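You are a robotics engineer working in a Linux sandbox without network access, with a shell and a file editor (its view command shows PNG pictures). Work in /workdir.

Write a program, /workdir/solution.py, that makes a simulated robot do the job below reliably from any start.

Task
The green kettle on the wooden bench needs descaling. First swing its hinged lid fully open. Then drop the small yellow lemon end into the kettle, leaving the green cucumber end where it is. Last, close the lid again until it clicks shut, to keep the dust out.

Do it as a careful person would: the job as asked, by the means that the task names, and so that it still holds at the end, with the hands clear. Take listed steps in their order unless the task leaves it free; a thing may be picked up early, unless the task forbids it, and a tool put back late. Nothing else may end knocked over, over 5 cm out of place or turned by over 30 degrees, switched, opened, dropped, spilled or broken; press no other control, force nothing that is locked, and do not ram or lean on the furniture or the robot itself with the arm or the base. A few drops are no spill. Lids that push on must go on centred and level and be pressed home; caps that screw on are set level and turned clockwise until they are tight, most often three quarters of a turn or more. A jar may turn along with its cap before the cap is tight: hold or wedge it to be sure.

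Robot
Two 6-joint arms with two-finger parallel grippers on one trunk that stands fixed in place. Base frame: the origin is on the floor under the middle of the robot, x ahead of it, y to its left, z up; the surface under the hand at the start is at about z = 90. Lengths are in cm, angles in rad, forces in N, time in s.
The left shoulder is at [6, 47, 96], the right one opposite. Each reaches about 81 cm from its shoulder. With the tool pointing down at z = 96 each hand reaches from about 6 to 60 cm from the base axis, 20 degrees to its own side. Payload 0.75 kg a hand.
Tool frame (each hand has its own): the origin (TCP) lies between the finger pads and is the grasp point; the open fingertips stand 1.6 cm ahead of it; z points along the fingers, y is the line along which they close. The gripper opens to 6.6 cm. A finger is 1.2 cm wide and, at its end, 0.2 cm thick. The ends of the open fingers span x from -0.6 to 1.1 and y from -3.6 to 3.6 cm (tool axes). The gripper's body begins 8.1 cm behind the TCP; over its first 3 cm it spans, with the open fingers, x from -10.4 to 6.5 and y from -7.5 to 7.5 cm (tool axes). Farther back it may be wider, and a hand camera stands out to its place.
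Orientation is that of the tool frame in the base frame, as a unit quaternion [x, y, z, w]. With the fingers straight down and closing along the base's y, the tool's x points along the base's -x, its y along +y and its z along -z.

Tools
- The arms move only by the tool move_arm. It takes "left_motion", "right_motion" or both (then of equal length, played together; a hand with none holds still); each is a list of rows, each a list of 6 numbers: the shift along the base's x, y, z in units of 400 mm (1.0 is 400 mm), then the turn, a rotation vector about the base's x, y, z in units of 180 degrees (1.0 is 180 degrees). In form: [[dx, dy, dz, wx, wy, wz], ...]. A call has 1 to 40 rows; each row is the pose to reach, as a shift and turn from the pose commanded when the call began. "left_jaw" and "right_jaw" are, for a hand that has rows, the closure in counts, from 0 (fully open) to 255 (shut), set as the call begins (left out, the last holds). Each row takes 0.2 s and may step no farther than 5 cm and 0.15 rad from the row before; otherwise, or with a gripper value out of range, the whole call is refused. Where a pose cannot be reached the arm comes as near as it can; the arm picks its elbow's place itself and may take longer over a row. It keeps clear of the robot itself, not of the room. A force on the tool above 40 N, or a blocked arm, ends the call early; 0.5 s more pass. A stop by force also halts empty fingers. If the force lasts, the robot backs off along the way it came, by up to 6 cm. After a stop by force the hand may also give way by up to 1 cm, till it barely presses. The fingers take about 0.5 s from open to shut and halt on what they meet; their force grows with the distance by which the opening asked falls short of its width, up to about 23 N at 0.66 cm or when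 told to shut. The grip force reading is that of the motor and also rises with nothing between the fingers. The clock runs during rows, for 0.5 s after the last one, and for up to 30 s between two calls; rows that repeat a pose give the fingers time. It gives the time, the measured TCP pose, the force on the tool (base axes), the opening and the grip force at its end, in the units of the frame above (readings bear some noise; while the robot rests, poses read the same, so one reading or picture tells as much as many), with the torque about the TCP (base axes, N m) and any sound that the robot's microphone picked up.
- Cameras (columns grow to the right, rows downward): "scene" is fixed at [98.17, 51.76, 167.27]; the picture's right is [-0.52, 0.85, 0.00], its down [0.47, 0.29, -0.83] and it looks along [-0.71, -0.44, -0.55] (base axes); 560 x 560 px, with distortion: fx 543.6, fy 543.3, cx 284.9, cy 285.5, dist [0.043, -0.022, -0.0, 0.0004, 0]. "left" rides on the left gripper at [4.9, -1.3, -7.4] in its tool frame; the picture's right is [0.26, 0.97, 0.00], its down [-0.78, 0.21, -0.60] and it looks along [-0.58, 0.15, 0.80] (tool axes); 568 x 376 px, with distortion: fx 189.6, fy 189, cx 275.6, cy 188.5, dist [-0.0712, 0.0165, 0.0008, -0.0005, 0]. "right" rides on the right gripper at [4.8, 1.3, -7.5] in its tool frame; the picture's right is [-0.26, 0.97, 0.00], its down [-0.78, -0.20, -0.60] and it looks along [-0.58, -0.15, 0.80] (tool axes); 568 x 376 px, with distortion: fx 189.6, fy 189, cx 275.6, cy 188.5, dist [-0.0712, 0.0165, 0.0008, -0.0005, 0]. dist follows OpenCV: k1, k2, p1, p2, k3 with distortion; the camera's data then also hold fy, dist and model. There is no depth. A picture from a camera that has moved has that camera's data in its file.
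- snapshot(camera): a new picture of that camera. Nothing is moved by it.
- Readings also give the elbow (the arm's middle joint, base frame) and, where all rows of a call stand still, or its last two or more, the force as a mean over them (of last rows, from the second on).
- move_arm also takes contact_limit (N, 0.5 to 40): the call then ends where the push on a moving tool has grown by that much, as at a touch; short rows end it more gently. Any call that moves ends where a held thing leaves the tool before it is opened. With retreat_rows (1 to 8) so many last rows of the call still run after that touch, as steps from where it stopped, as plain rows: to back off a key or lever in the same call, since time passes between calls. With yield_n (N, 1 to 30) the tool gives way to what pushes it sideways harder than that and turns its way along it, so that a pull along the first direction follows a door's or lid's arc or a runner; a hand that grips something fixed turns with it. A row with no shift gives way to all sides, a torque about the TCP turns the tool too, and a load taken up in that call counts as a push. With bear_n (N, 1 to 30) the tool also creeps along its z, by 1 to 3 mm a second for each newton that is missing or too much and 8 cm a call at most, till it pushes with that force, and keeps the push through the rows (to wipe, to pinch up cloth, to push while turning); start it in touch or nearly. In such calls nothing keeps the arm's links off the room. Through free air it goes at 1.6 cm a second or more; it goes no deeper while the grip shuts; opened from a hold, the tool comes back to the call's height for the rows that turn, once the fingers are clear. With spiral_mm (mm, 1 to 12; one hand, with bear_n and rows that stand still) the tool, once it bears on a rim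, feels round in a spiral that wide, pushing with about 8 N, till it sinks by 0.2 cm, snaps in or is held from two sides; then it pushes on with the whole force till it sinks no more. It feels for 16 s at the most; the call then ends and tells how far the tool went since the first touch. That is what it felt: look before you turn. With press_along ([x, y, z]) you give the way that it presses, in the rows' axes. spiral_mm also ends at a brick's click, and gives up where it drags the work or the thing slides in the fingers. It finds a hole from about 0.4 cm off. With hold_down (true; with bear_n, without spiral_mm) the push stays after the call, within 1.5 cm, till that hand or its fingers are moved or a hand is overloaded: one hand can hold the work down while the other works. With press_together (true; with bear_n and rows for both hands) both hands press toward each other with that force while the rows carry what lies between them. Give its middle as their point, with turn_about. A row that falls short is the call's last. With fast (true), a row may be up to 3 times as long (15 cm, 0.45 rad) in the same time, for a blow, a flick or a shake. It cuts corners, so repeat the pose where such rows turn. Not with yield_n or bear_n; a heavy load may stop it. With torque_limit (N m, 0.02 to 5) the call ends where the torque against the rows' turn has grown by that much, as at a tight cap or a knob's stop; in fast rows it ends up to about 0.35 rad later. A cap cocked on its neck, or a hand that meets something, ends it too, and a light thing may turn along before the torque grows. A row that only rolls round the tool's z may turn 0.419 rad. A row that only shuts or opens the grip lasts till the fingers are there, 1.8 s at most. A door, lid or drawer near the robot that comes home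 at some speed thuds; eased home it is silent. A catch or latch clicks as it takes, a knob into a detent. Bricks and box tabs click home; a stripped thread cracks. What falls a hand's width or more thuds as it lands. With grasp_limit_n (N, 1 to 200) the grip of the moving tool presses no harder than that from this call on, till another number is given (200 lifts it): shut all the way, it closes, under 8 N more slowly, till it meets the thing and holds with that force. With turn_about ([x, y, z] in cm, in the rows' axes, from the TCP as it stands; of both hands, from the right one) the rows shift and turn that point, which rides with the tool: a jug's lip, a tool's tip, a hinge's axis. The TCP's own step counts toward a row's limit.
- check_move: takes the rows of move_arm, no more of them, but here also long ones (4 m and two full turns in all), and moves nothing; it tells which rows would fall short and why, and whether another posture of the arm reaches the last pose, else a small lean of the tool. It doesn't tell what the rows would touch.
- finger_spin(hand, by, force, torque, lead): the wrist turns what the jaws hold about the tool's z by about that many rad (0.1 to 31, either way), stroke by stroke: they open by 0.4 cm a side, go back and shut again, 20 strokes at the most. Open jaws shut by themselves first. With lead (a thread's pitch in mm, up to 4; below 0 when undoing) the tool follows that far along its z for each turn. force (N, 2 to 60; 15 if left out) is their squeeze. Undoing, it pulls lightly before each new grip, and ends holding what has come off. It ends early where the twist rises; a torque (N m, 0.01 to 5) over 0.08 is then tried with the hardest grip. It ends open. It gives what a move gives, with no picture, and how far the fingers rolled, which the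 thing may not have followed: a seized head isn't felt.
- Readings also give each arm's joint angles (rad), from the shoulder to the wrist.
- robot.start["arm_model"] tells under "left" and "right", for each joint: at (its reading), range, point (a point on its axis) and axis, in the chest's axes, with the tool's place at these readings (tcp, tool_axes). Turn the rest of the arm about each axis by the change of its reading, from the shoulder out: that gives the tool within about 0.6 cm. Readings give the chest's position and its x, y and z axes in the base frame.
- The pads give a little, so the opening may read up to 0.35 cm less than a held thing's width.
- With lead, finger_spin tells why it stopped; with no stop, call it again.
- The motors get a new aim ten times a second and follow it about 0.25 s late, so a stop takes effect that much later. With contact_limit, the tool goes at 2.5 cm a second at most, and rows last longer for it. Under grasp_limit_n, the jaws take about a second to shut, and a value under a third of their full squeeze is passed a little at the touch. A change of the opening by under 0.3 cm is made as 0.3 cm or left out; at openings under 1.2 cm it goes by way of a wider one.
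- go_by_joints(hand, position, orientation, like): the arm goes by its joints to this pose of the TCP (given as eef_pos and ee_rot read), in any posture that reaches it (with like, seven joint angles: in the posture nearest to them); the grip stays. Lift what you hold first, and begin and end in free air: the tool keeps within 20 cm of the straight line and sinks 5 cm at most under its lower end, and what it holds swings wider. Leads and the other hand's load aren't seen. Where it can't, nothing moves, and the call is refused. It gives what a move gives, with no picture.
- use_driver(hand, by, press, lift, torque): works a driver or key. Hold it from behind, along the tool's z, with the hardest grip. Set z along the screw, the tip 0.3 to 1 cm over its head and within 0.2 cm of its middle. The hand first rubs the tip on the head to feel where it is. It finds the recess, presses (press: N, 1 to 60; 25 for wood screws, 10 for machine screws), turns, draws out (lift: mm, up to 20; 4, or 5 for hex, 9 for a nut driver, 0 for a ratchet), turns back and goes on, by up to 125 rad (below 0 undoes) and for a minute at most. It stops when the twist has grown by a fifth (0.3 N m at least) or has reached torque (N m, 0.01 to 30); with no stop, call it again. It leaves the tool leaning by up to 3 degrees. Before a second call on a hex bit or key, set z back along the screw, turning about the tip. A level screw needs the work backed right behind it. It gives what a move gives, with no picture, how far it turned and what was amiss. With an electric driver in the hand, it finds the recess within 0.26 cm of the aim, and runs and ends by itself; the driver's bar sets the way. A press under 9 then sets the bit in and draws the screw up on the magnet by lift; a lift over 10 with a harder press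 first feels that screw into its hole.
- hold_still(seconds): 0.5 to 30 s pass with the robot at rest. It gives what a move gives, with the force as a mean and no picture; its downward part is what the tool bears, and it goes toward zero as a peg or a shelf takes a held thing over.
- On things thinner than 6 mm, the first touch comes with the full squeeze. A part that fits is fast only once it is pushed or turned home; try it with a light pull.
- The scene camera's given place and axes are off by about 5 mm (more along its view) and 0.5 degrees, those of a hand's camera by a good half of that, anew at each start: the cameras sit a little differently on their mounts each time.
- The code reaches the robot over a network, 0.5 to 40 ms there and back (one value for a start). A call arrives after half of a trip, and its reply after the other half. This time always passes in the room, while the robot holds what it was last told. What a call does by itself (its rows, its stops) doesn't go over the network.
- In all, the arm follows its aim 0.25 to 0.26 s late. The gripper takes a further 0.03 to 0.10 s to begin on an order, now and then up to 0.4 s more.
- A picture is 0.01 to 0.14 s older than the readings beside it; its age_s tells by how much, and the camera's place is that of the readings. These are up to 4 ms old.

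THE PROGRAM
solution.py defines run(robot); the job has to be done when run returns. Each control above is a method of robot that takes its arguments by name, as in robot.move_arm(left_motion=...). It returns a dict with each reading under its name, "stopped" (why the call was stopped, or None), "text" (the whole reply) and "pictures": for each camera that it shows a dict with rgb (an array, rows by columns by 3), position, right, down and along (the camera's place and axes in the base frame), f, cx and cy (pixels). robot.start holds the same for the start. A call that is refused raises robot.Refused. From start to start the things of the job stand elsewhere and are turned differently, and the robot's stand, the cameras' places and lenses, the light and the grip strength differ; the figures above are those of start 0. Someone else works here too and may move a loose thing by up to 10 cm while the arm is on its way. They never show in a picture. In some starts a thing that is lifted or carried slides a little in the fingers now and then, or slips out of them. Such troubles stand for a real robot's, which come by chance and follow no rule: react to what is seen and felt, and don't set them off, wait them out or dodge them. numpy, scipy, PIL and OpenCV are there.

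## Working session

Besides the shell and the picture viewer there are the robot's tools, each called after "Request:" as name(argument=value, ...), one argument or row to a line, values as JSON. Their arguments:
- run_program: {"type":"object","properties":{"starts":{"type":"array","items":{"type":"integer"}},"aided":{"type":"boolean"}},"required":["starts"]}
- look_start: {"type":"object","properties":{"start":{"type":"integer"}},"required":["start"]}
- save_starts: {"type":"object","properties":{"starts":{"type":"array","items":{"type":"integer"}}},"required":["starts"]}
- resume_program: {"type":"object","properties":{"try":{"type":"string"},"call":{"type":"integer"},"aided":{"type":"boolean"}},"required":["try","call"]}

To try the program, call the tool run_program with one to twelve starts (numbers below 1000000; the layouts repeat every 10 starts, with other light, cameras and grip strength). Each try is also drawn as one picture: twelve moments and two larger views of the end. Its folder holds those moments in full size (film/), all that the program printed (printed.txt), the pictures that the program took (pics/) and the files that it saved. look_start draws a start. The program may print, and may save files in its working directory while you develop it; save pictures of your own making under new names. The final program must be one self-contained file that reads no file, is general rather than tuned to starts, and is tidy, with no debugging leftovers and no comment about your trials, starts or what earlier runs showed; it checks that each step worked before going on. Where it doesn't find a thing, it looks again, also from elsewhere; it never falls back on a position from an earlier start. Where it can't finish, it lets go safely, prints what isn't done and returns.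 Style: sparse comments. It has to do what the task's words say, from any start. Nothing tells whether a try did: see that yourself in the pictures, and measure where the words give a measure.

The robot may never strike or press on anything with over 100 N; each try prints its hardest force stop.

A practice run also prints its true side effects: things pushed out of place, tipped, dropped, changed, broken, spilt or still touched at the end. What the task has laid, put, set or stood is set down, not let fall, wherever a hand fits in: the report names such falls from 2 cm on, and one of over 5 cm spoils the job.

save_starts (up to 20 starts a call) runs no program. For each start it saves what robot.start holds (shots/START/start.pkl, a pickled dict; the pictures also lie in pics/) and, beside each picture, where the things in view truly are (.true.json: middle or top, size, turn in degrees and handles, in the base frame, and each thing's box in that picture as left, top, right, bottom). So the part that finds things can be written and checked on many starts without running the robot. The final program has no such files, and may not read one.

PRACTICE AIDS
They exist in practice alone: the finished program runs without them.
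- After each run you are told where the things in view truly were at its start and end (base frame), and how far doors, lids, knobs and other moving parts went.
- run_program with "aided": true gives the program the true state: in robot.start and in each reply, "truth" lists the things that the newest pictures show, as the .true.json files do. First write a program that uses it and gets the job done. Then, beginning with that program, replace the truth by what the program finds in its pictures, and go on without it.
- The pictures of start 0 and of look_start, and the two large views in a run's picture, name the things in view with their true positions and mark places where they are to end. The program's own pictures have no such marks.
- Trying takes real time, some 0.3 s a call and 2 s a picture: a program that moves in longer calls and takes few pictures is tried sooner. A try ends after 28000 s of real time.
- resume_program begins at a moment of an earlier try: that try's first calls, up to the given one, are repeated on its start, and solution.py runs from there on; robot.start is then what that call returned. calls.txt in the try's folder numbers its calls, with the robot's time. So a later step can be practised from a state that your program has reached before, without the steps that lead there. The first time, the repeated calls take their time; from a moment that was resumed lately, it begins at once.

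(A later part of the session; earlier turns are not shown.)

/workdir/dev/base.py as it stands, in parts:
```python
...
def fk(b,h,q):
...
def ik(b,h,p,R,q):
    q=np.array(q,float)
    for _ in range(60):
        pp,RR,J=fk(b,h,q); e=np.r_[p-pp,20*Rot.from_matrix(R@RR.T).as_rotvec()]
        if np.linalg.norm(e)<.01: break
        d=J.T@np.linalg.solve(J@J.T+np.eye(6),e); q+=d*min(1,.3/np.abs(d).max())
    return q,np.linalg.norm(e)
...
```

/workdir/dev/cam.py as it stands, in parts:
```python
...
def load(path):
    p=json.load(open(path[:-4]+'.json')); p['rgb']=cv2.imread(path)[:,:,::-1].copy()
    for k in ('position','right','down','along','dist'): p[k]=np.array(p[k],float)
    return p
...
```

View /tmp/m.png

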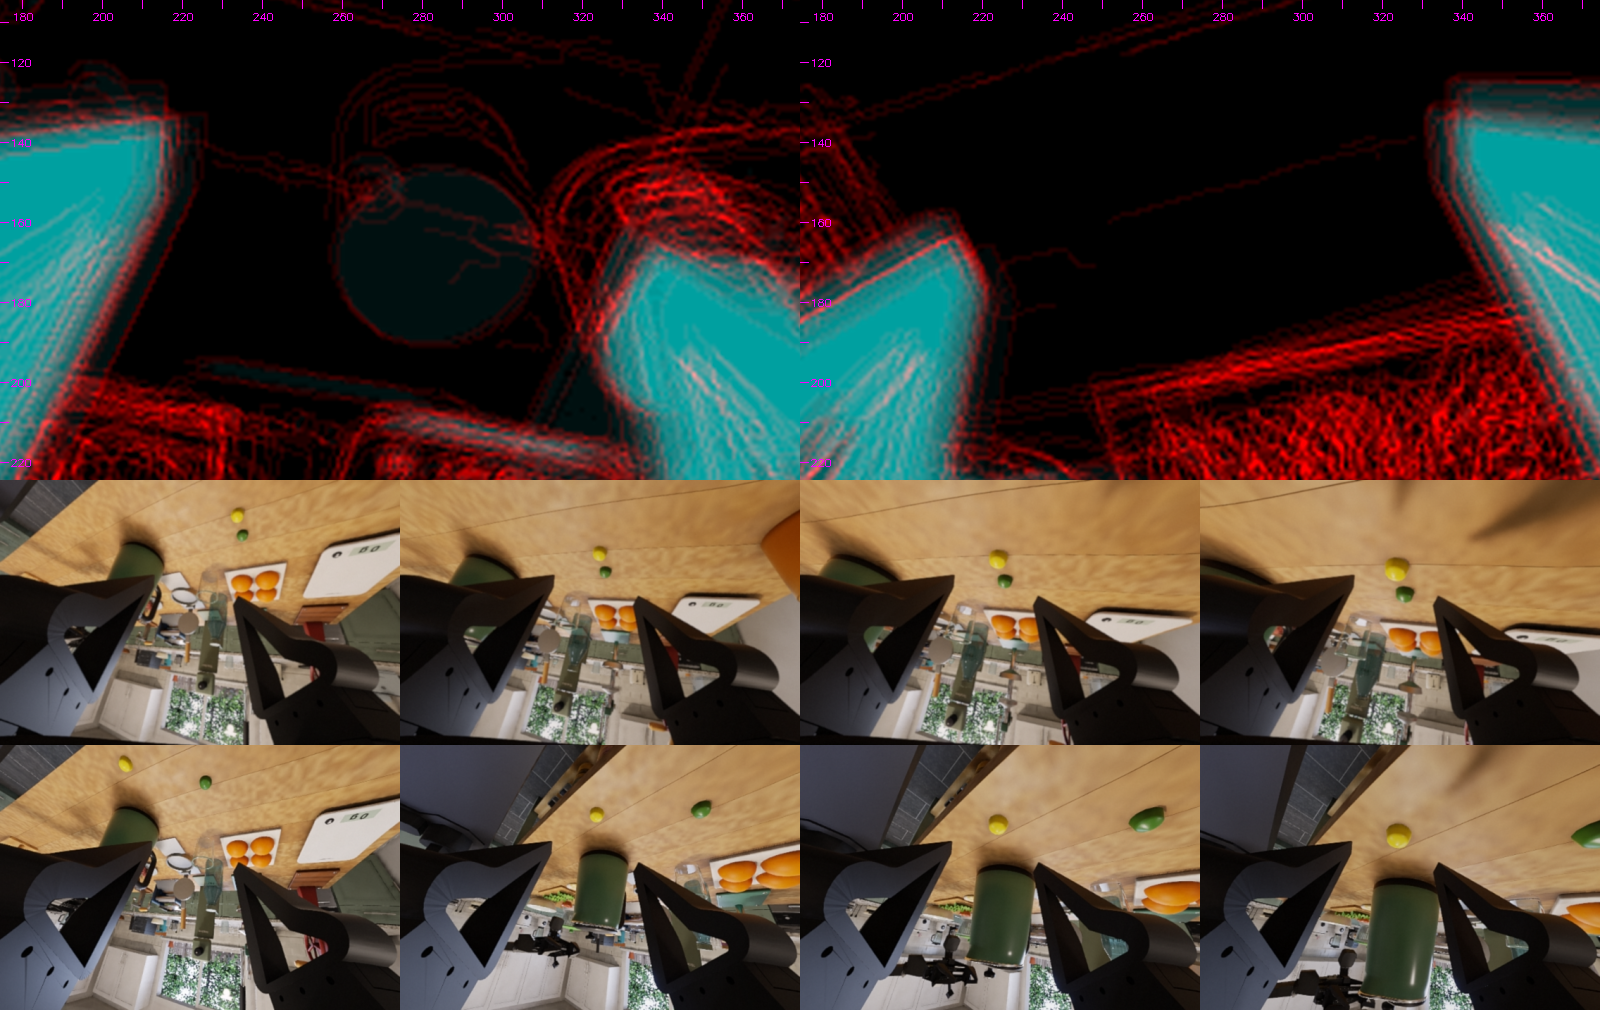

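```bash
cd /workdir/dev; cat > stiff.py <<'EOF'
exec(open('base.py').read())
class B: 
    class r: start={}
import glob
for h in ('left','right'):
    D=[];T=[]
    for f in ['005_start0','006_start0','007_start0','008_start0']:
        for cmd,r in pickle.load(open(f'../runs/{f}/log.pkl','rb')):
            q=np.array(r[h+'_joint angles']); p,R,J=fk(B,h,q)
            pm=np.array(r[h+'_eef_pos']); Rm=Rot.from_quat(r[h+'_ee_rot']).as_matrix()
            if q[3]<.5: continue
            e=np.r_[pm-cmd[h][0],20*Rot.from_matrix(Rm@cmd[h][1].T).as_rotvec()]
            qc,err=ik(B,h,p-e[:3],Rot.from_rotvec(-e[3:]/20).as_matrix()@R,q)
            tau=J[:3].T@np.array(r[h+'_force'])/100+J[3:].T/20@np.array(r[h+'_ft_torque'])
            D.append(q-qc);T.append(tau)
            if f in('006_start0',) and h=='left' or f=='005_start0' and h=='right' and 2<len(D)<13: print(h,(q-qc).round(3)*100,tau.round(2))
    D=np.array(D);T=np.array(T)
    for j in (0,1,3,4,5,6):
        A=np.c_[D[:,j],np.ones(len(D))]; c=np.linalg.lstsq(A,T[:,j],rcond=None)[0]; print(h,j,c.round(2),np.std(A@c-T[:,j]).round(2),'range',T[:,j].min().round(2),T[:,j].max().round(2))
EOF
python3 stiff.py
```

```text
left [ 0.3 -0.1  0.  -1.2 -2.5  0.7  1. ] [-0.49 -3.67  0.   -2.57  0.6   0.39 -0.34]
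left [ 0.1  0.3  0.  -0.2 -2.5  0.1  2.3] [ 2.2  -1.47  0.    1.58 -0.41  1.88 -0.06]
left [ 0.2  0.4  0.   0.5 -3.2 -0.3  2.3] [ 2.77 -0.29  0.    2.86 -0.8   2.35 -0.04]
left [ 0.2  1.   0.   0.5 -4.3  0.1  2.7] [ 3.37  1.21  0.    5.38 -1.59  3.49  0.02]
left [ 0.3  1.4  0.   0.7 -5.1  0.3  2.7] [ 3.5   1.9   0.    6.7  -2.04  4.24  0.03]
left [ 0.3  1.9  0.   1.  -5.6  0.6  2.7] [ 3.3   3.08  0.    8.15 -2.56  4.82 -0.01]
left [ 0.3  2.3  0.   1.5 -5.7  0.9  1.9] [ 3.86  3.17  0.    8.58 -2.69  5.31 -0.01]
left [ 0.4  2.6  0.   2.2 -6.   0.8  1.8] [ 4.97  5.73  0.   10.35 -3.2   5.65  0.02]
left [-0.1  2.8  0.   0.8 -4.5  0.4  4.1] [ 1.95  3.94  0.    5.33 -1.66  2.85  0.18]
left 0 [-178.81    1.06] 2.2 range -6.02 5.22
left 1 [-1.35 -1.57] 4.7 range -15.96 5.73
left 3 [ 2.6 -0.4] 5.67 range -16.53 10.35
left 4 [27.48  0.59] 1.03 range -3.2 2.93
left 5 [169.29   0.51] 2.07 range -6.41 5.65
left 6 [-0.05 -0.09] 0.17 range -0.58 0.18
right [-0.2 -0.8  0.   2.5  0.2 -0.3 -0.5] [ 1.21  0.38  0.    3.89 -1.04  2.18 -0.08]
right [-0.5 -0.5  0.   2.1  1.2  0.8 -1.1] [ 0.78  0.73  0.    4.55 -0.8   2.2   0.05]
right [-0.1 -0.1  0.   0.4  1.1  0.2 -0.7] [-1.08 -3.21  0.   -3.38  0.52 -0.59 -0.1 ]
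right [-0.   0.1  0.  -0.1  0.8  0.1 -1. ] [-0.51 -2.88  0.   -2.79  0.47 -0.2  -0.07]
right [-0.1  0.1  0.  -0.1  0.7  0.2 -0.8] [-0.97 -3.46  0.   -3.57  0.59 -0.44 -0.09]
right [-0.1 -0.   0.  -0.2  1.1  0.5 -1.1] [-0.86 -3.6   0.   -4.02  0.78 -0.39 -0.02]
right [-0.1 -1.   0.  -0.9  2.7  0.5 -1.3] [-1.95 -6.49  0.   -7.34  1.49 -0.85  0.01]
right [-0.2 -2.2  0.  -1.5  3.6  0.9 -1.5] [-1.18 -8.5   0.   -9.7   1.99 -0.53 -0.03]
right [-0.1 -3.4  0.  -2.4  3.2  1.  -0.2] [ -2.34 -11.08   0.   -12.05   2.4   -0.57  -0.02]
right [-0.  -4.7  0.  -3.   3.5  0.8  0.1] [ -1.71 -14.55   0.   -13.67   2.73  -0.09  -0.01]
right 0 [-162.6    -0.22] 1.11 range -2.34 3.33
right 1 [218.98  -2.07] 1.3 range -14.55 3.63
right 3 [357.35  -2.6 ] 1.28 range -13.67 4.84
right 4 [53.55 -0.09] 0.53 range -1.57 2.73
right 5 [74.26 -0.33] 1.16 range -3.59 3.21
right 6 [ 0.89 -0.01] 0.04 range -0.1 0.08
```

```bash
cd /workdir; ls; ls dev runs; cat dev/base.py; cat dev/cam.py
```

```text
dev
pics
runs
shots
solution.py
start0
dev:
ba.py
ba2.py
base.py
cam.py
fing.py
kin.py
model.py
mont.py
ov0.py
stiff.py

runs:
002_start0
003_start0
004_start0
005_start0
006_start0
007_start0
008_start0
009_start1
009_start2
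009_start3
009_start4
009_start5
009_start6
import numpy as np, pickle, cv2
from scipy.spatial.transform import Rotation as Rot
np.set_printoptions(precision=2,suppress=True,linewidth=200)
def tool(az,pitch,roll=0):
    az,pitch,roll=np.radians([az,pitch,roll])
    z=np.array([np.cos(pitch)*np.cos(az),np.cos(pitch)*np.sin(az),-np.sin(pitch)])
    y=np.array([-np.sin(az),np.cos(az),0]); x=np.cross(y,z)
    return np.c_[x,y,z]@Rot.from_rotvec([0,0,roll]).as_matrix()
def ry(a): return Rot.from_rotvec([0,np.radians(a),0]).as_matrix()
class Bot:
    def __init__(s,robot,cmd=None):
        s.r=robot; s.st=dict(robot.start); s.log=[]; s.shots=[]
        s.cmd=cmd or {h:s.pose(h) for h in ('left','right')}
    def pose(s,h):
        return np.array(s.st[h+'_eef_pos'],float),Rot.from_quat(s.st[h+'_ee_rot']).as_matrix()
    def upd(s,r):
        s.st.update(r); return r
    def note(s,r):
        s.upd(r); s.log.append((dict(s.cmd),{k:v for k,v in r.items() if k not in('pictures','truth')})); return r
    def show(s,h,tag=''):
        t=s.st
        print(f"{tag:7s} #{len(s.log)}",h[0],np.array(t[h+'_eef_pos']),'err',np.array(t[h+'_eef_pos'])-s.cmd[h][0],'F',np.array(t[h+'_force']),'op',t[h+'_opening'],t['stopped'] or '',[l for l in t['text'].split('\n') if not l.startswith(('left','right','chest','t:','taken','stopped'))] or '')
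    def path(s,h,poses,jaw=None,step=4.,rs=.14,hold=0,**k):
        p0,R0=s.cmd[h]; rows=[]; pa,Ra=p0,R0
        for p,R in poses:
            p=np.array(p,float); R=Ra if R is None else R
            w=Rot.from_matrix(R@Ra.T).as_rotvec()
            n=max(1,int(np.ceil(max(np.linalg.norm(p-pa)/step,np.linalg.norm(w)/rs))))
            for i in range(1,n+1):
                Ri=Rot.from_rotvec(w*i/n).as_matrix()@Ra
                rows.append((pa+(p-pa)*i/n,Ri))
            pa,Ra=p,R
        rows+= [rows[-1]]*hold
        for i in range(0,len(rows),40):
            ch=rows[i:i+40]; pa,Ra=s.cmd[h]
            m=[list(map(float,np.r_[(p-pa)/40,Rot.from_matrix(R@Ra.T).as_rotvec()/np.pi])) for p,R in ch]
            a={h+'_motion':m}
            if jaw is not None: a[h+'_jaw']=int(jaw)
            r=s.upd(s.r.move_arm(**a,**k))
            s.cmd[h]=s.pose(h) if r['stopped'] else ch[-1]
            s.note(r)
            if r['stopped']: break
        return r
    def go(s,h,p,R=None,**k): return s.path(h,[(p,R)],**k)
    def jaw(s,h,v,n=3,**k):
        return s.note(s.r.move_arm(**{h+'_motion':[[0]*6]*n,h+'_jaw':int(v)},**k))
    def snap(s,c):
        r=s.upd(s.r.snapshot(camera=c)); s.shots.append((c,r,dict(s.st,pictures=None))); return r['pictures'][c]
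    def save(s):
        pickle.dump(s.log,open('log.pkl','wb')); pickle.dump(s.cmd,open('cmd.pkl','wb'))
def lid(b):
    b.snap('scene')
    return [(t.get('now'),t['centre']) for t in b.st['truth'] if t['name'] in('kettle lid','kettle')]
def fk(b,h,q):
    m=b.r.start['arm_model'][h] if 'arm_model' in b.r.start else ARM[h]; R=np.eye(3); t=np.zeros(3); ax=[]; pt=[]
    for i in range(7):
        a=np.array(m['axis'][i],float); p=np.array(m['point'][i])
        ax.append(R@a); pt.append(R@p+t)
        r=Rot.from_rotvec(a*(q[i]-m['at'][i])).as_matrix()
        t=t+R@(p-r@p); R=R@r
    tcp=R@np.array(m['tcp'])+t; ax=np.array(ax)
    J=np.vstack([np.cross(ax,tcp-np.array(pt)).T,20*ax.T])
    return tcp+[0,0,96],R@np.array(m['tool_axes']).T,J
def ik(b,h,p,R,q):
    q=np.array(q,float)
    for _ in range(60):
        pp,RR,J=fk(b,h,q); e=np.r_[p-pp,20*Rot.from_matrix(R@RR.T).as_rotvec()]
        if np.linalg.norm(e)<.01: break
        d=J.T@np.linalg.solve(J@J.T+np.eye(6),e); q+=d*min(1,.3/np.abs(d).max())
    return q,np.linalg.norm(e)
FLIP=[.5,.3,0,1.3,-1.5,-1.,-1.7]
def by_joints(b,h,p,R,like):
    q1,e=ik(b,h,p,R,like); q0=np.array(b.st[h+'_joint angles'])
    n=int(np.ceil(np.abs(q1-q0).max()/1.1))
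    for i in range(1,n+1):
        q=q0+(q1-q0)*i/n; pp,RR,_=fk(b,h,q) if i<n else (p,R,0)
        r=b.upd(b.r.go_by_joints(hand=h,position=list(map(float,pp)),orientation=list(map(float,Rot.from_matrix(RR).as_quat())),like=list(map(float,q))))
        b.cmd[h]=(pp,RR); b.note(r)
ARM= {'left': {'at': [-0.00157, -0.33545, 0.0, 1.58389, -0.00035, 1.90014, -0.00401], 'range': [[-3.05433, 3.05433], [-1.81514, 1.22173], [0.0, 0.0], [0.03491, 3.10669], [-3.05433, 3.05433], [-1.8326, 2.19911], [-3.05433, 3.05433]], 'point': [[6.0, 47.0, -4.8], [6.0, 47.0, 0.0], [6.0, 47.0, 0.0], [1.75, 46.99, 30.29], [20.72, 47.02, 36.62], [30.2, 47.04, 39.79], [30.13, 47.04, 29.32]], 'axis': [[0.0, 0.0, -1.0], [-0.0016, 1.0, 0.0], [0.0, 0.0, 0.0], [-0.0016, 1.0, 0.0], [-0.9485, -0.0015, -0.3168], [-0.0017, 1.0, 0.0003], [0.0071, -0.0003, 1.0]], 'slides': [False, False, False, False, False, False, False], 'tcp': [30.07, 47.04, 19.82], 'tool_axes': [[-1.0, 0.0016, 0.0063], [0.0016, 1.0, 0.0003], [-0.0063, 0.0003, -1.0]]}, 'right': {'at': [0.00017, -0.33493, 0.0, 1.58458, -0.00192, 1.90031, -0.00367], 'range': [[-3.05433, 3.05433], [-1.81514, 1.22173], [0.0, 0.0], [0.03491, 3.10669], [-3.05433, 3.05433], [-1.8326, 2.19911], [-3.05433, 3.05433]], 'point': [[6.0, -47.0, -4.81], [6.0, -47.0, 0.0], [6.0, -47.0, 0.0], [1.76, -47.0, 30.29], [20.74, -47.0, 36.6], [30.23, -46.99, 39.76], [30.14, -47.01, 29.29]], 'axis': [[0.0, 0.0, 1.0], [-0.0002, 1.0, 0.0], [0.0, 0.0, 0.0], [-0.0002, 1.0, 0.0], [0.9489, 0.0002, 0.3157], [0.0004, 1.0, -0.0018], [-0.0084, -0.0018, -1.0]], 'slides': [False, False, False, False, False, False, False], 'tcp': [30.07, -47.03, 19.79], 'tool_axes': [[-1.0, -0.0024, 0.0076], [-0.0025, 1.0, -0.0018], [-0.0076, -0.0018, -1.0]]}}
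import numpy as np, cv2, json, pickle
from scipy.spatial.transform import Rotation as Rot
def load(path):
    p=json.load(open(path[:-4]+'.json')); p['rgb']=cv2.imread(path)[:,:,::-1].copy()
    for k in ('position','right','down','along','dist'): p[k]=np.array(p[k],float)
    return p
def proj(p,X):
    R=np.array([p['right'],p['down'],p['along']]); c=(np.asarray(X,float)-p['position'])@R.T
    x=c[...,0]/c[...,2]; y=c[...,1]/c[...,2]; k1,k2,p1,p2,k3=p['dist']; r=x*x+y*y; g=1+r*(k1+r*(k2+r*k3))
    return np.stack([p['f']*(x*g+2*p1*x*y+p2*(r+2*x*x))+p['cx'],p['fy']*(y*g+p1*(r+2*y*y)+2*p2*x*y)+p['cy']],-1)
def ray(p,uv):
    K=np.array([[p['f'],0,p['cx']],[0,p['fy'],p['cy']],[0,0,1]])
    n=cv2.undistortPoints(np.array(uv,float).reshape(-1,1,2),K,p['dist']).reshape(-1,2)
    d=n[:,:1]*p['right']+n[:,1:]*p['down']+p['along']; return d/np.linalg.norm(d,axis=1,keepdims=True)
def crop(p,c,half,scale,pts=(),grid=False,gamma=1.):
    x0,y0=int(c[0]-half[0]),int(c[1]-half[1])
    A=np.array([[scale,0,(-x0+.5)*scale-.5],[0,scale,(-y0+.5)*scale-.5]])
    im=cv2.warpAffine(p['rgb'],A,(2*half[0]*scale,2*half[1]*scale),flags=cv2.INTER_CUBIC)
    im=(255*(im/255.)**gamma).astype(np.uint8)
    if grid:
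        for x in range((x0//10+1)*10,x0+2*half[0],10):
            u=int((x-x0+.5)*scale); cv2.line(im,(u,0),(u,8),(255,0,255)); 
            if x%20==0: cv2.putText(im,str(x),(u-10,20),0,.35,(255,0,255))
        for y in range((y0//10+1)*10,y0+2*half[1],10):
            u=int((y-y0+.5)*scale); cv2.line(im,(0,u),(8,u),(255,0,255)); 
            if y%20==0: cv2.putText(im,str(y),(10,u+4),0,.35,(255,0,255))
    for P,col in pts:
        for q in np.asarray(P).reshape(-1,2):
            if np.all(np.abs(q)<5000): cv2.circle(im,(int((q[0]-x0+.5)*scale),int((q[1]-y0+.5)*scale)),1,col,-1)
    return im
def sheet(ims,cols,out='/tmp/m.png'):
    h=max(i.shape[0] for i in ims); w=max(i.shape[1] for i in ims)
    M=np.zeros((h*((len(ims)+cols-1)//cols),w*cols,3),np.uint8)
    for k,i in enumerate(ims): M[h*(k//cols):h*(k//cols)+i.shape[0],w*(k%cols):w*(k%cols)+i.shape[1]]=i
    cv2.imwrite(out,M[:,:,::-1])
```

```bash
cd /workdir; cat dev/model.py; cat dev/ba.py; cat solution.py | tail -70
```

```text
import numpy as np, cv2
from scipy.spatial.transform import Rotation as Rot
from cam import proj, ray
SH=dict(rb=7.75,zb=1.3,rt=5.85,zt=19.2,rbase=7.6,rr=5.7,zr=19.45,tr=.25,sp=2.0,sw=.33,sz=0.,spt=1.9,
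        rl=5.2,zl=20.0,tl=.33,xc=3.8,zc=20.1,zcm=.15,xk=-1.3,xl=0.,se=2.,zk=22.2,rk=.65,tk=.45,
        hx=12.6,hz1=17.7,hz0=4.6,hc=2.6,hr=1.2,hs1=0.,hs0=0.,hl=0.,xp=6.1,zp=19.9)
ANY,DARK,LIGHT,GREEN=0,1,2,3
def ring(r,z,a,x=0): return np.c_[x+r*np.cos(a),r*np.sin(a),z+0*a]
def lid_pose(S,ang):
    R=Rot.from_rotvec([0,ang,0]).as_matrix(); pv=np.array([S['xp'],0,S['zp']]); return R,pv-R@pv
def curves(S,cam,ang):
    out=[]
    def add(name,X,r,O,kind,lid=False):
        if lid:
            R,t=lid_pose(S,ang); X=X@R.T+t; O=O@R.T
        T=np.gradient(X,axis=0); n=np.cross(T,X-cam); n/=np.linalg.norm(n,axis=1,keepdims=True)
        n*=np.sign((n*O).sum(1,keepdims=True)+1e-12)
        out.append((name,X+r*n,n,kind))
    a=np.linspace(0,2*np.pi,72,endpoint=False)+.04; rad=ring(1,0,a)
    az=np.arctan2(cam[1],cam[0]); d=np.hypot(*cam[:2])
    k=(S['rb']-S['rt'])/(S['zt']-S['zb']); w=np.arccos(np.clip((S['rb']-k*(cam[2]-S['zb']))/d,-.9,.9))
    b=az+np.linspace(-1,1,30)*w*.85
    add('foot_top',ring(S['rb'],S['zb'],b),0,ring(1,-.3,b),LIGHT)
    b=az+np.linspace(-1,1,30)*min(w,1.4)*.8
    add('foot',ring(S['rbase'],0,b),0,ring(1,-.3,b),DARK)
    z=np.linspace(2.5,16.5,15)
    for s in (-1,1):
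        b=az+s*w+0*z; add('side',ring(S['rb']-k*(z-S['zb']),z,b),0,ring(1,0,b),ANY)
    bump=np.exp(-(np.abs(a-np.pi)/S['sw'])**S['se'])
    add('collar',ring(S['rt']+S['spt']*bump,S['zt']+S['sz']*bump,a),0,-rad*.3+[0,0,1],GREEN)
    m=np.abs(a-np.pi)<(.75 if ang<.5 else 2.7)
    add('rim',ring(S['rr']+S['sp']*bump,S['zr']+S['sz']*bump,a)[m],S['tr'],rad[m],ANY)
    b=np.linspace(-2.35,2.35,56)
    add('lid',ring(S['rl'],S['zl'],b,S['xl']),S['tl'],ring(1,0,b),ANY,True)
    y=np.linspace(-2.8,2.8,12)
    add('chord',np.c_[0*y-S['xc'],y,S['zc']+S['zcm']*(1-(y/2.8)**2)],.2,np.array([[-1.,0,0]]),LIGHT if ang<.5 else ANY,True)
    b=a[::4]
    add('knob',ring(S['rk'],S['zk'],b,S['xk']),S['tk'],ring(1,0,b),ANY,True)
    c=S['hc']; t=np.linspace(0,np.pi/2,5); u=np.linspace(0,1,6)[1:-1]
    P=np.array([[7.2,S['hz1']+S['hs1']],[S['hx']-c,S['hz1']],[S['hx']+S['hl'],S['hz0']+c],[8.6,S['hz0']+S['hs0']]])
    A=np.c_[S['hx']-c+c*np.sin(t),S['hz1']-c+c*np.cos(t)]; B=np.c_[S['hx']+S['hl']-c+c*np.cos(t),S['hz0']+c-c*np.sin(t)]
    u2=np.linspace(0,1,9)[1:-1,None]
    H=np.vstack([P[0],(P[0]+A[0])/2,A,A[-1]+(B[0]-A[-1])*u2,B,P[3]]); H=np.c_[H[:,0],0*H[:,0],H[:,1]]
    O=np.cross(np.gradient(H,axis=0),H-cam)
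    add('handle',H,S['hr'],O,DARK); add('handle',H,S['hr'],-O,DARK)
    return (np.concatenate([[n]*len(X) for n,X,_,_ in out]),np.vstack([o[1] for o in out]),np.vstack([o[2] for o in out]),np.concatenate([[o[3]]*len(o[1]) for o in out]))
def solid(S,X,ang):
    x,y,z=np.moveaxis(X,-1,0); r=np.hypot(x,y)
    k=(S['rb']-S['rt'])/(S['zt']-S['zb'])
    bump=np.exp(-((np.pi-np.abs(np.arctan2(y,x)))/S['sw'])**2)*np.clip((z-15.5)/4,0,1)**2
    ins=(z>0)&(z<S['zr']+.15)&(r<np.minimum(S['rb']-k*(z-S['zb']),S['rbase']+z*.2)+S['sp']*bump-.06)
    R,t=lid_pose(S,ang); x,y,z=np.moveaxis((X-t)@R,-1,0); r=np.hypot(x,y)
    ins|=(r<S['rl']+S['tl']-.08)&(x>-S['xc']-.1)&(z>S['zl']-.3)&(z<S['zl']+.25+.7*(1-(r/5.5)**2))
    ins|=(np.hypot(x-S['xk'],y)<S['rk']+S['tk']-.15)&(np.abs(z-S['zk'])<S['tk']-.1)
    return ins
def visible(S,names,X,N,cam,ang):
    v=cam-X; v/=np.linalg.norm(v,axis=1,keepdims=True)
    t=np.arange(.5,22,.35)
    P=X+.1*N
    hid=solid(S,P[:,None]+v[:,None]*t[None,:,None],ang).any(1)
    behind=solid(S,P[:,None]-v[:,None]*t[None,:,None],ang).any(1)
    ok=~hid
    sil=np.isin(names,['rim','lid'])
    ok&=~(sil&behind) if ang<.5 else ~((names=='rim')&behind)
    ok&=~((names=='collar')&~behind)
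    ok&=~((names=='collar')&((X[:,:2]*v[:,:2]).sum(1)<.8))
    return ok
def maps(rgb,sig):
    I=np.log(cv2.GaussianBlur(rgb.astype(np.float32),(0,0),sig)+12)
    F=np.dstack([I.mean(2),2.5*(I[...,1]-I[...,0]),1.5*(I[...,0]-I[...,2])])
    return cv2.Sobel(F,-1,1,0,scale=1/8),cv2.Sobel(F,-1,0,1,scale=1/8)
def samp(M,uv):
    s=uv.shape[:-1]; uv=uv.astype(np.float32).reshape(s[0],-1,2)
    return cv2.remap(M,uv[...,0],uv[...,1],cv2.INTER_LINEAR).reshape(s+M.shape[2:])
def strength(G,uv,n,kind):
    g=samp(G[0],uv)*n[:,None,:1]+samp(G[1],uv)*n[:,None,1:]
    k=kind[:,None]
    e=np.where(k==ANY,np.linalg.norm(g,axis=-1),np.where(k==DARK,g[...,0],np.where(k==LIGHT,-g[...,0],-g[...,1])))
    return np.maximum(e,0)
FING={'left':[[(0,112),(60,126),(128,133),(216,123),(221,130),(218,142),(178,225),(135,312),(120,320),(84,376),(0,376)],
              [(330,162),(337,154),(348,166),(440,205),(470,212),(545,240),(568,270),(568,376),(385,376),(364,335),(345,240)]]}
FING['right']=[[(551.2-x if 0<x<568 else 568-x,y+3) for x,y in P] for P in FING['left']]
def finger_mask(cam,shape):
    m=np.zeros(shape[:2],np.uint8)
    if cam in FING:
        for P in FING[cam]: cv2.fillPoly(m,[np.array(P,np.int32)],1)
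        m=cv2.dilate(m,np.ones((13,13),np.uint8))
    return m
def moved(p,d,c):
    R=Rot.from_rotvec(d[3:6]).as_matrix(); q=dict(p)
    q['position']=R@(p['position']-c)+c+d[:3]
    for k in ('right','down','along'): q[k]=R@p[k]
    return q
def contour(S,p,ang,mask):
    names,X,N,kind=curves(S,p['position'],ang); ok=visible(S,names,X,N,p['position'],ang)
    uv=proj(p,X); n=proj(p,X+.05*N)-uv; n/=np.linalg.norm(n,axis=1,keepdims=True)
    h,w=mask.shape; ok&=(uv[:,0]>3)&(uv[:,0]<w-4)&(uv[:,1]>3)&(uv[:,1]<h-4)&((X-p['position'])@p['along']>2)
    ok[ok]=mask[uv[ok,1].astype(int),uv[ok,0].astype(int)]==0
    return ok,names[ok],X[ok],uv[ok],n[ok],kind[ok]
def match(G,uv,n,kind,sig):
    t=np.arange(-2.5*sig-1,2.5*sig+1.01,.25)
    e=strength(G,uv[:,None]+t[None,:,None]*n[:,None],n,kind)
    pk=np.zeros_like(e,bool); pk[:,1:-1]=(e[:,1:-1]>=e[:,2:])&(e[:,1:-1]>e[:,:-2])
    s=pk*e/(e+.06)*np.exp(-.5*(t/sig)**2)
    i=s.argmax(1); return t[i],s.max(1)
def refine(S,p,c,prior,ang,mask,G,d,sigs):
    for sig in sigs:
        q=moved(p,d,c); ok,names,X,uv,n,kind=contour(S,q,ang,mask)
        off,w=match(G,uv,n,kind,sig)
        J=np.stack([((proj(moved(p,d+1e-4*e,c),X)-uv)*n).sum(1)/1e-4 for e in np.eye(6)],1)
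        ww=w**2; step=np.zeros(6)
        for _ in range(4):
            W=ww/(1+((off-J@step)/max(.6,sig/2))**2)/max(1,sig/2)**2
            step=np.linalg.solve(J.T@(J*W[:,None])+np.diag(prior**-2.),J.T@(W*off)-d/prior**2)
        d=d+step
    return d,w.mean()
def coarse(S,p,c,ang,mask,rgb,rng,step=2):
    G=maps(rgb,1.5); free=(1-mask).astype(np.float32); G=[g*free[...,None] for g in G]
    ok,names,X,uv,n,kind=contour(S,p,ang,0*mask)
    g=np.arange(-rng,rng+1,step); D=np.stack(np.meshgrid(g,g),-1).reshape(-1,2)
    best=[]; m=uv.mean(0)
    for sc in (.9,.95,1,1.05,1.1):
        for ro in (-.1,-.05,0,.05,.1):
            A=sc*np.array([[np.cos(ro),-np.sin(ro)],[np.sin(ro),np.cos(ro)]]); u=(uv-m)@A.T+m
            e=strength(G,u[:,None]+D[None],n,kind); s=(e/(e+.05)).mean(0); i=s.argmax()
            best.append((s[i],u+D[i]))
    best.sort(key=lambda b:-b[0]); return X,[b[1] for b in best[:3]]
def pnp(p,c,prior,X,uv):
    d=np.zeros(6)
    for _ in range(4):
        u=proj(moved(p,d,c),X); J=np.stack([((proj(moved(p,d+1e-4*e,c),X)-u)/1e-4).ravel() for e in np.eye(6)],1)
        W=.002
        d=d+np.linalg.solve(W*J.T@J+np.diag(prior**-2.),W*J.T@(uv-u).ravel()-d/prior**2)
    return d
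from model import *
from cam import *
import glob,os,sys
KY={0:-1,1:-1,2:4,3:-1,4:-11,5:4,6:-1,7:-1,8:4,9:-1}
def item(f,s):
    p=load(f); cam=f[:-4].split('_')[-1]; p['position']=p['position']-[46.3,KY[s%10],90]
    if cam=='scene': c=p['position']; prior=np.array([.5,.5,.5,.009,.009,.009])
    else: c=p['position']+8.96*p['along']-.35*p['down']; prior=np.array([1,1,1,.06,.06,.06])
    return dict(f=f,p=p,c=c,prior=prior,cam=cam,mask=finger_mask(cam,p['rgb'].shape),ang=0.)
def draw(S,it,half=None):
    q=moved(it['p'],it['d'],it['c']); ok,names,X,uv,n,kind=contour(S,q,it['ang'],it['mask'])
    ext=int(max(np.ptp(uv,axis=0))/2+12); sc=max(1,round(200/ext))
    col=np.array([(255,0,0),(0,255,255),(255,255,0),(255,0,255)])
    im=crop(q,(uv.max(0)+uv.min(0))/2,(ext,ext),sc*2,[],False,.7); im=cv2.resize(im,(400,400),interpolation=cv2.INTER_AREA)
    o=np.array([int(v) for v in (uv.max(0)+uv.min(0))/2-ext])
    for u,k in zip(uv,kind): cv2.circle(im,tuple(int(v*16) for v in (u-o+.5)*200/ext-.5),14,tuple(int(v) for v in col[k]),-1,cv2.LINE_AA,4)
    cv2.putText(im,it['f'][8:].replace('pics/','')+' %.2f'%it['q'],(3,12),0,.4,(255,255,255)); return im
if __name__=='__main__':
    I=[item(f'../shots/{s}/pics/000_scene.png',s) for s in range(20)]
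    for s in range(1,7):
        F=sorted(glob.glob(f'../runs/009_start{s}/pics/*.png'))[3:9]
        I+=[item(f,s) for f in F]
    I+=[item(f'../runs/002_start0/pics/{n}.png',0) for n in ('016_left','018_left','005_left','002_left')]
    for it in I:
        p=it['p']; X,U=coarse(SH,p,it['c'],0,it['mask'],p['rgb'],12 if it['cam']=='scene' else 36)
        G=maps(p['rgb'],.8)
        it['d'],it['q']=max((refine(SH,p,it['c'],it['prior'],0,it['mask'],G,pnp(p,it['c'],it['prior'],X,u),(4,4,3,3,2,2,2,1.5)) for u in U),key=lambda r:r[1])
        print(it['f'],it['d'][:3].round(2),np.degrees(it['d'][3:]).round(1),round(it['q'],2))
    pickle.dump(I,open('/tmp/I.pkl','wb'))
    sheet([draw(SH,it) for it in I[0:4]+I[20:32]],4)
            a={h+'_motion':m}
            if jaw is not None: a[h+'_jaw']=int(jaw)
            r=s.upd(s.r.move_arm(**a,**k))
            s.cmd[h]=s.pose(h) if r['stopped'] else ch[-1]
            s.note(r)
            if r['stopped']: break
        return r
    def go(s,h,p,R=None,**k): return s.path(h,[(p,R)],**k)
    def jaw(s,h,v,n=3,**k):
        return s.note(s.r.move_arm(**{h+'_motion':[[0]*6]*n,h+'_jaw':int(v)},**k))
    def snap(s,c):
        r=s.upd(s.r.snapshot(camera=c)); s.shots.append((c,r,dict(s.st,pictures=None))); return r['pictures'][c]
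    def save(s):
        pickle.dump(s.log,open('log.pkl','wb')); pickle.dump(s.cmd,open('cmd.pkl','wb'))
def lid(b):
    b.snap('scene')
    return [(t.get('now'),t['centre']) for t in b.st['truth'] if t['name'] in('kettle lid','kettle')]
def fk(b,h,q):
    m=b.r.start['arm_model'][h] if 'arm_model' in b.r.start else ARM[h]; R=np.eye(3); t=np.zeros(3); ax=[]; pt=[]
    for i in range(7):
        a=np.array(m['axis'][i],float); p=np.array(m['point'][i])
        ax.append(R@a); pt.append(R@p+t)
        r=Rot.from_rotvec(a*(q[i]-m['at'][i])).as_matrix()
        t=t+R@(p-r@p); R=R@r
    tcp=R@np.array(m['tcp'])+t; ax=np.array(ax)
    J=np.vstack([np.cross(ax,tcp-np.array(pt)).T,20*ax.T])
    return tcp+[0,0,96],R@np.array(m['tool_axes']).T,J
def ik(b,h,p,R,q):
    q=np.array(q,float)
    for _ in range(60):
        pp,RR,J=fk(b,h,q); e=np.r_[p-pp,20*Rot.from_matrix(R@RR.T).as_rotvec()]
        if np.linalg.norm(e)<.01: break
        d=J.T@np.linalg.solve(J@J.T+np.eye(6),e); q+=d*min(1,.3/np.abs(d).max())
    return q,np.linalg.norm(e)
FLIP=[.5,.3,0,1.3,-1.5,-1.,-1.7]
def by_joints(b,h,p,R,like):
    q1,e=ik(b,h,p,R,like); q0=np.array(b.st[h+'_joint angles'])
    n=int(np.ceil(np.abs(q1-q0).max()/1.1))
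    for i in range(1,n+1):
        q=q0+(q1-q0)*i/n; pp,RR,_=fk(b,h,q) if i<n else (p,R,0)
        r=b.upd(b.r.go_by_joints(hand=h,position=list(map(float,pp)),orientation=list(map(float,Rot.from_matrix(RR).as_quat())),like=list(map(float,q))))
        b.cmd[h]=(pp,RR); b.note(r)
ARM= {'left': {'at': [-0.00157, -0.33545, 0.0, 1.58389, -0.00035, 1.90014, -0.00401], 'range': [[-3.05433, 3.05433], [-1.81514, 1.22173], [0.0, 0.0], [0.03491, 3.10669], [-3.05433, 3.05433], [-1.8326, 2.19911], [-3.05433, 3.05433]], 'point': [[6.0, 47.0, -4.8], [6.0, 47.0, 0.0], [6.0, 47.0, 0.0], [1.75, 46.99, 30.29], [20.72, 47.02, 36.62], [30.2, 47.04, 39.79], [30.13, 47.04, 29.32]], 'axis': [[0.0, 0.0, -1.0], [-0.0016, 1.0, 0.0], [0.0, 0.0, 0.0], [-0.0016, 1.0, 0.0], [-0.9485, -0.0015, -0.3168], [-0.0017, 1.0, 0.0003], [0.0071, -0.0003, 1.0]], 'slides': [False, False, False, False, False, False, False], 'tcp': [30.07, 47.04, 19.82], 'tool_axes': [[-1.0, 0.0016, 0.0063], [0.0016, 1.0, 0.0003], [-0.0063, 0.0003, -1.0]]}, 'right': {'at': [0.00017, -0.33493, 0.0, 1.58458, -0.00192, 1.90031, -0.00367], 'range': [[-3.05433, 3.05433], [-1.81514, 1.22173], [0.0, 0.0], [0.03491, 3.10669], [-3.05433, 3.05433], [-1.8326, 2.19911], [-3.05433, 3.05433]], 'point': [[6.0, -47.0, -4.81], [6.0, -47.0, 0.0], [6.0, -47.0, 0.0], [1.76, -47.0, 30.29], [20.74, -47.0, 36.6], [30.23, -46.99, 39.76], [30.14, -47.01, 29.29]], 'axis': [[0.0, 0.0, 1.0], [-0.0002, 1.0, 0.0], [0.0, 0.0, 0.0], [-0.0002, 1.0, 0.0], [0.9489, 0.0002, 0.3157], [0.0004, 1.0, -0.0018], [-0.0084, -0.0018, -1.0]], 'slides': [False, False, False, False, False, False, False], 'tcp': [30.07, -47.03, 19.79], 'tool_axes': [[-1.0, -0.0024, 0.0076], [-0.0025, 1.0, -0.0018], [-0.0076, -0.0018, -1.0]]}}
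def run(robot):
    b=Bot(robot); seen=[]
    T={t['name']:t for t in robot.start['truth']}
    def snap(c):
        b.snap(c); t={t['name']:t for t in b.st['truth']}
        for n in ('kettle','lemon end','cucumber end'):
            if n in t and n in T and np.linalg.norm(np.subtract(t[n]['centre'],T[n]['centre']))>.3: print('MOVED',n,T[n]['centre'],t[n]['centre'],t[n]['yaw'],b.st['t'],len(seen))
        T.update(t); seen.append((c,b.st['truth'],{k:v for k,v in b.st.items() if k.startswith(c)}))
    k=np.array(T['kettle lid']['handles'][0]); sp=k+[-5.2,0,-2.6]
    s=1 if k[1]>0 else -1
    h,g=('left','right') if s>0 else ('right','left')
    R0=tool(-95*s,4,180); Rg=tool(78*s,20,180)
    by_joints(b,h,k+[3,16*s,10],R0,FLIP); snap(h)
    by_joints(b,g,sp+[2,-14*s,11],Rg,FLIP); snap(g)
    b.go(h,k+[2,8*s,6],R0,step=2); snap(h)
    b.go(h,k+[0,3*s,4.5],R0,step=2); snap(h)
    b.go(h,k+[2,12*s,7],R0,step=2)
    b.go(g,sp+[1,-6*s,7],Rg,step=2); snap(g)
    b.go(g,sp+[0,-2*s,5.5],Rg,step=2); snap(g)
    b.go(g,sp+[-2,-14*s,12],Rg)
    h='left'; snap('scene'); l=np.array(T['lemon end']['centre']); az=np.degrees(np.arctan2(l[1]-47,l[0]-6))
    R=tool(az,60)
    by_joints(b,h,[32,30,120],tool(-35,60),[.5,0,0,1.5,0,1.2,0]); snap(h)
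    for d in (20,12,7):
        l=np.array(T['lemon end']['centre'])
        b.go(h,l-d*R[:,2],R); snap(h)
    pickle.dump(seen,open('seen.pkl','wb'))
```

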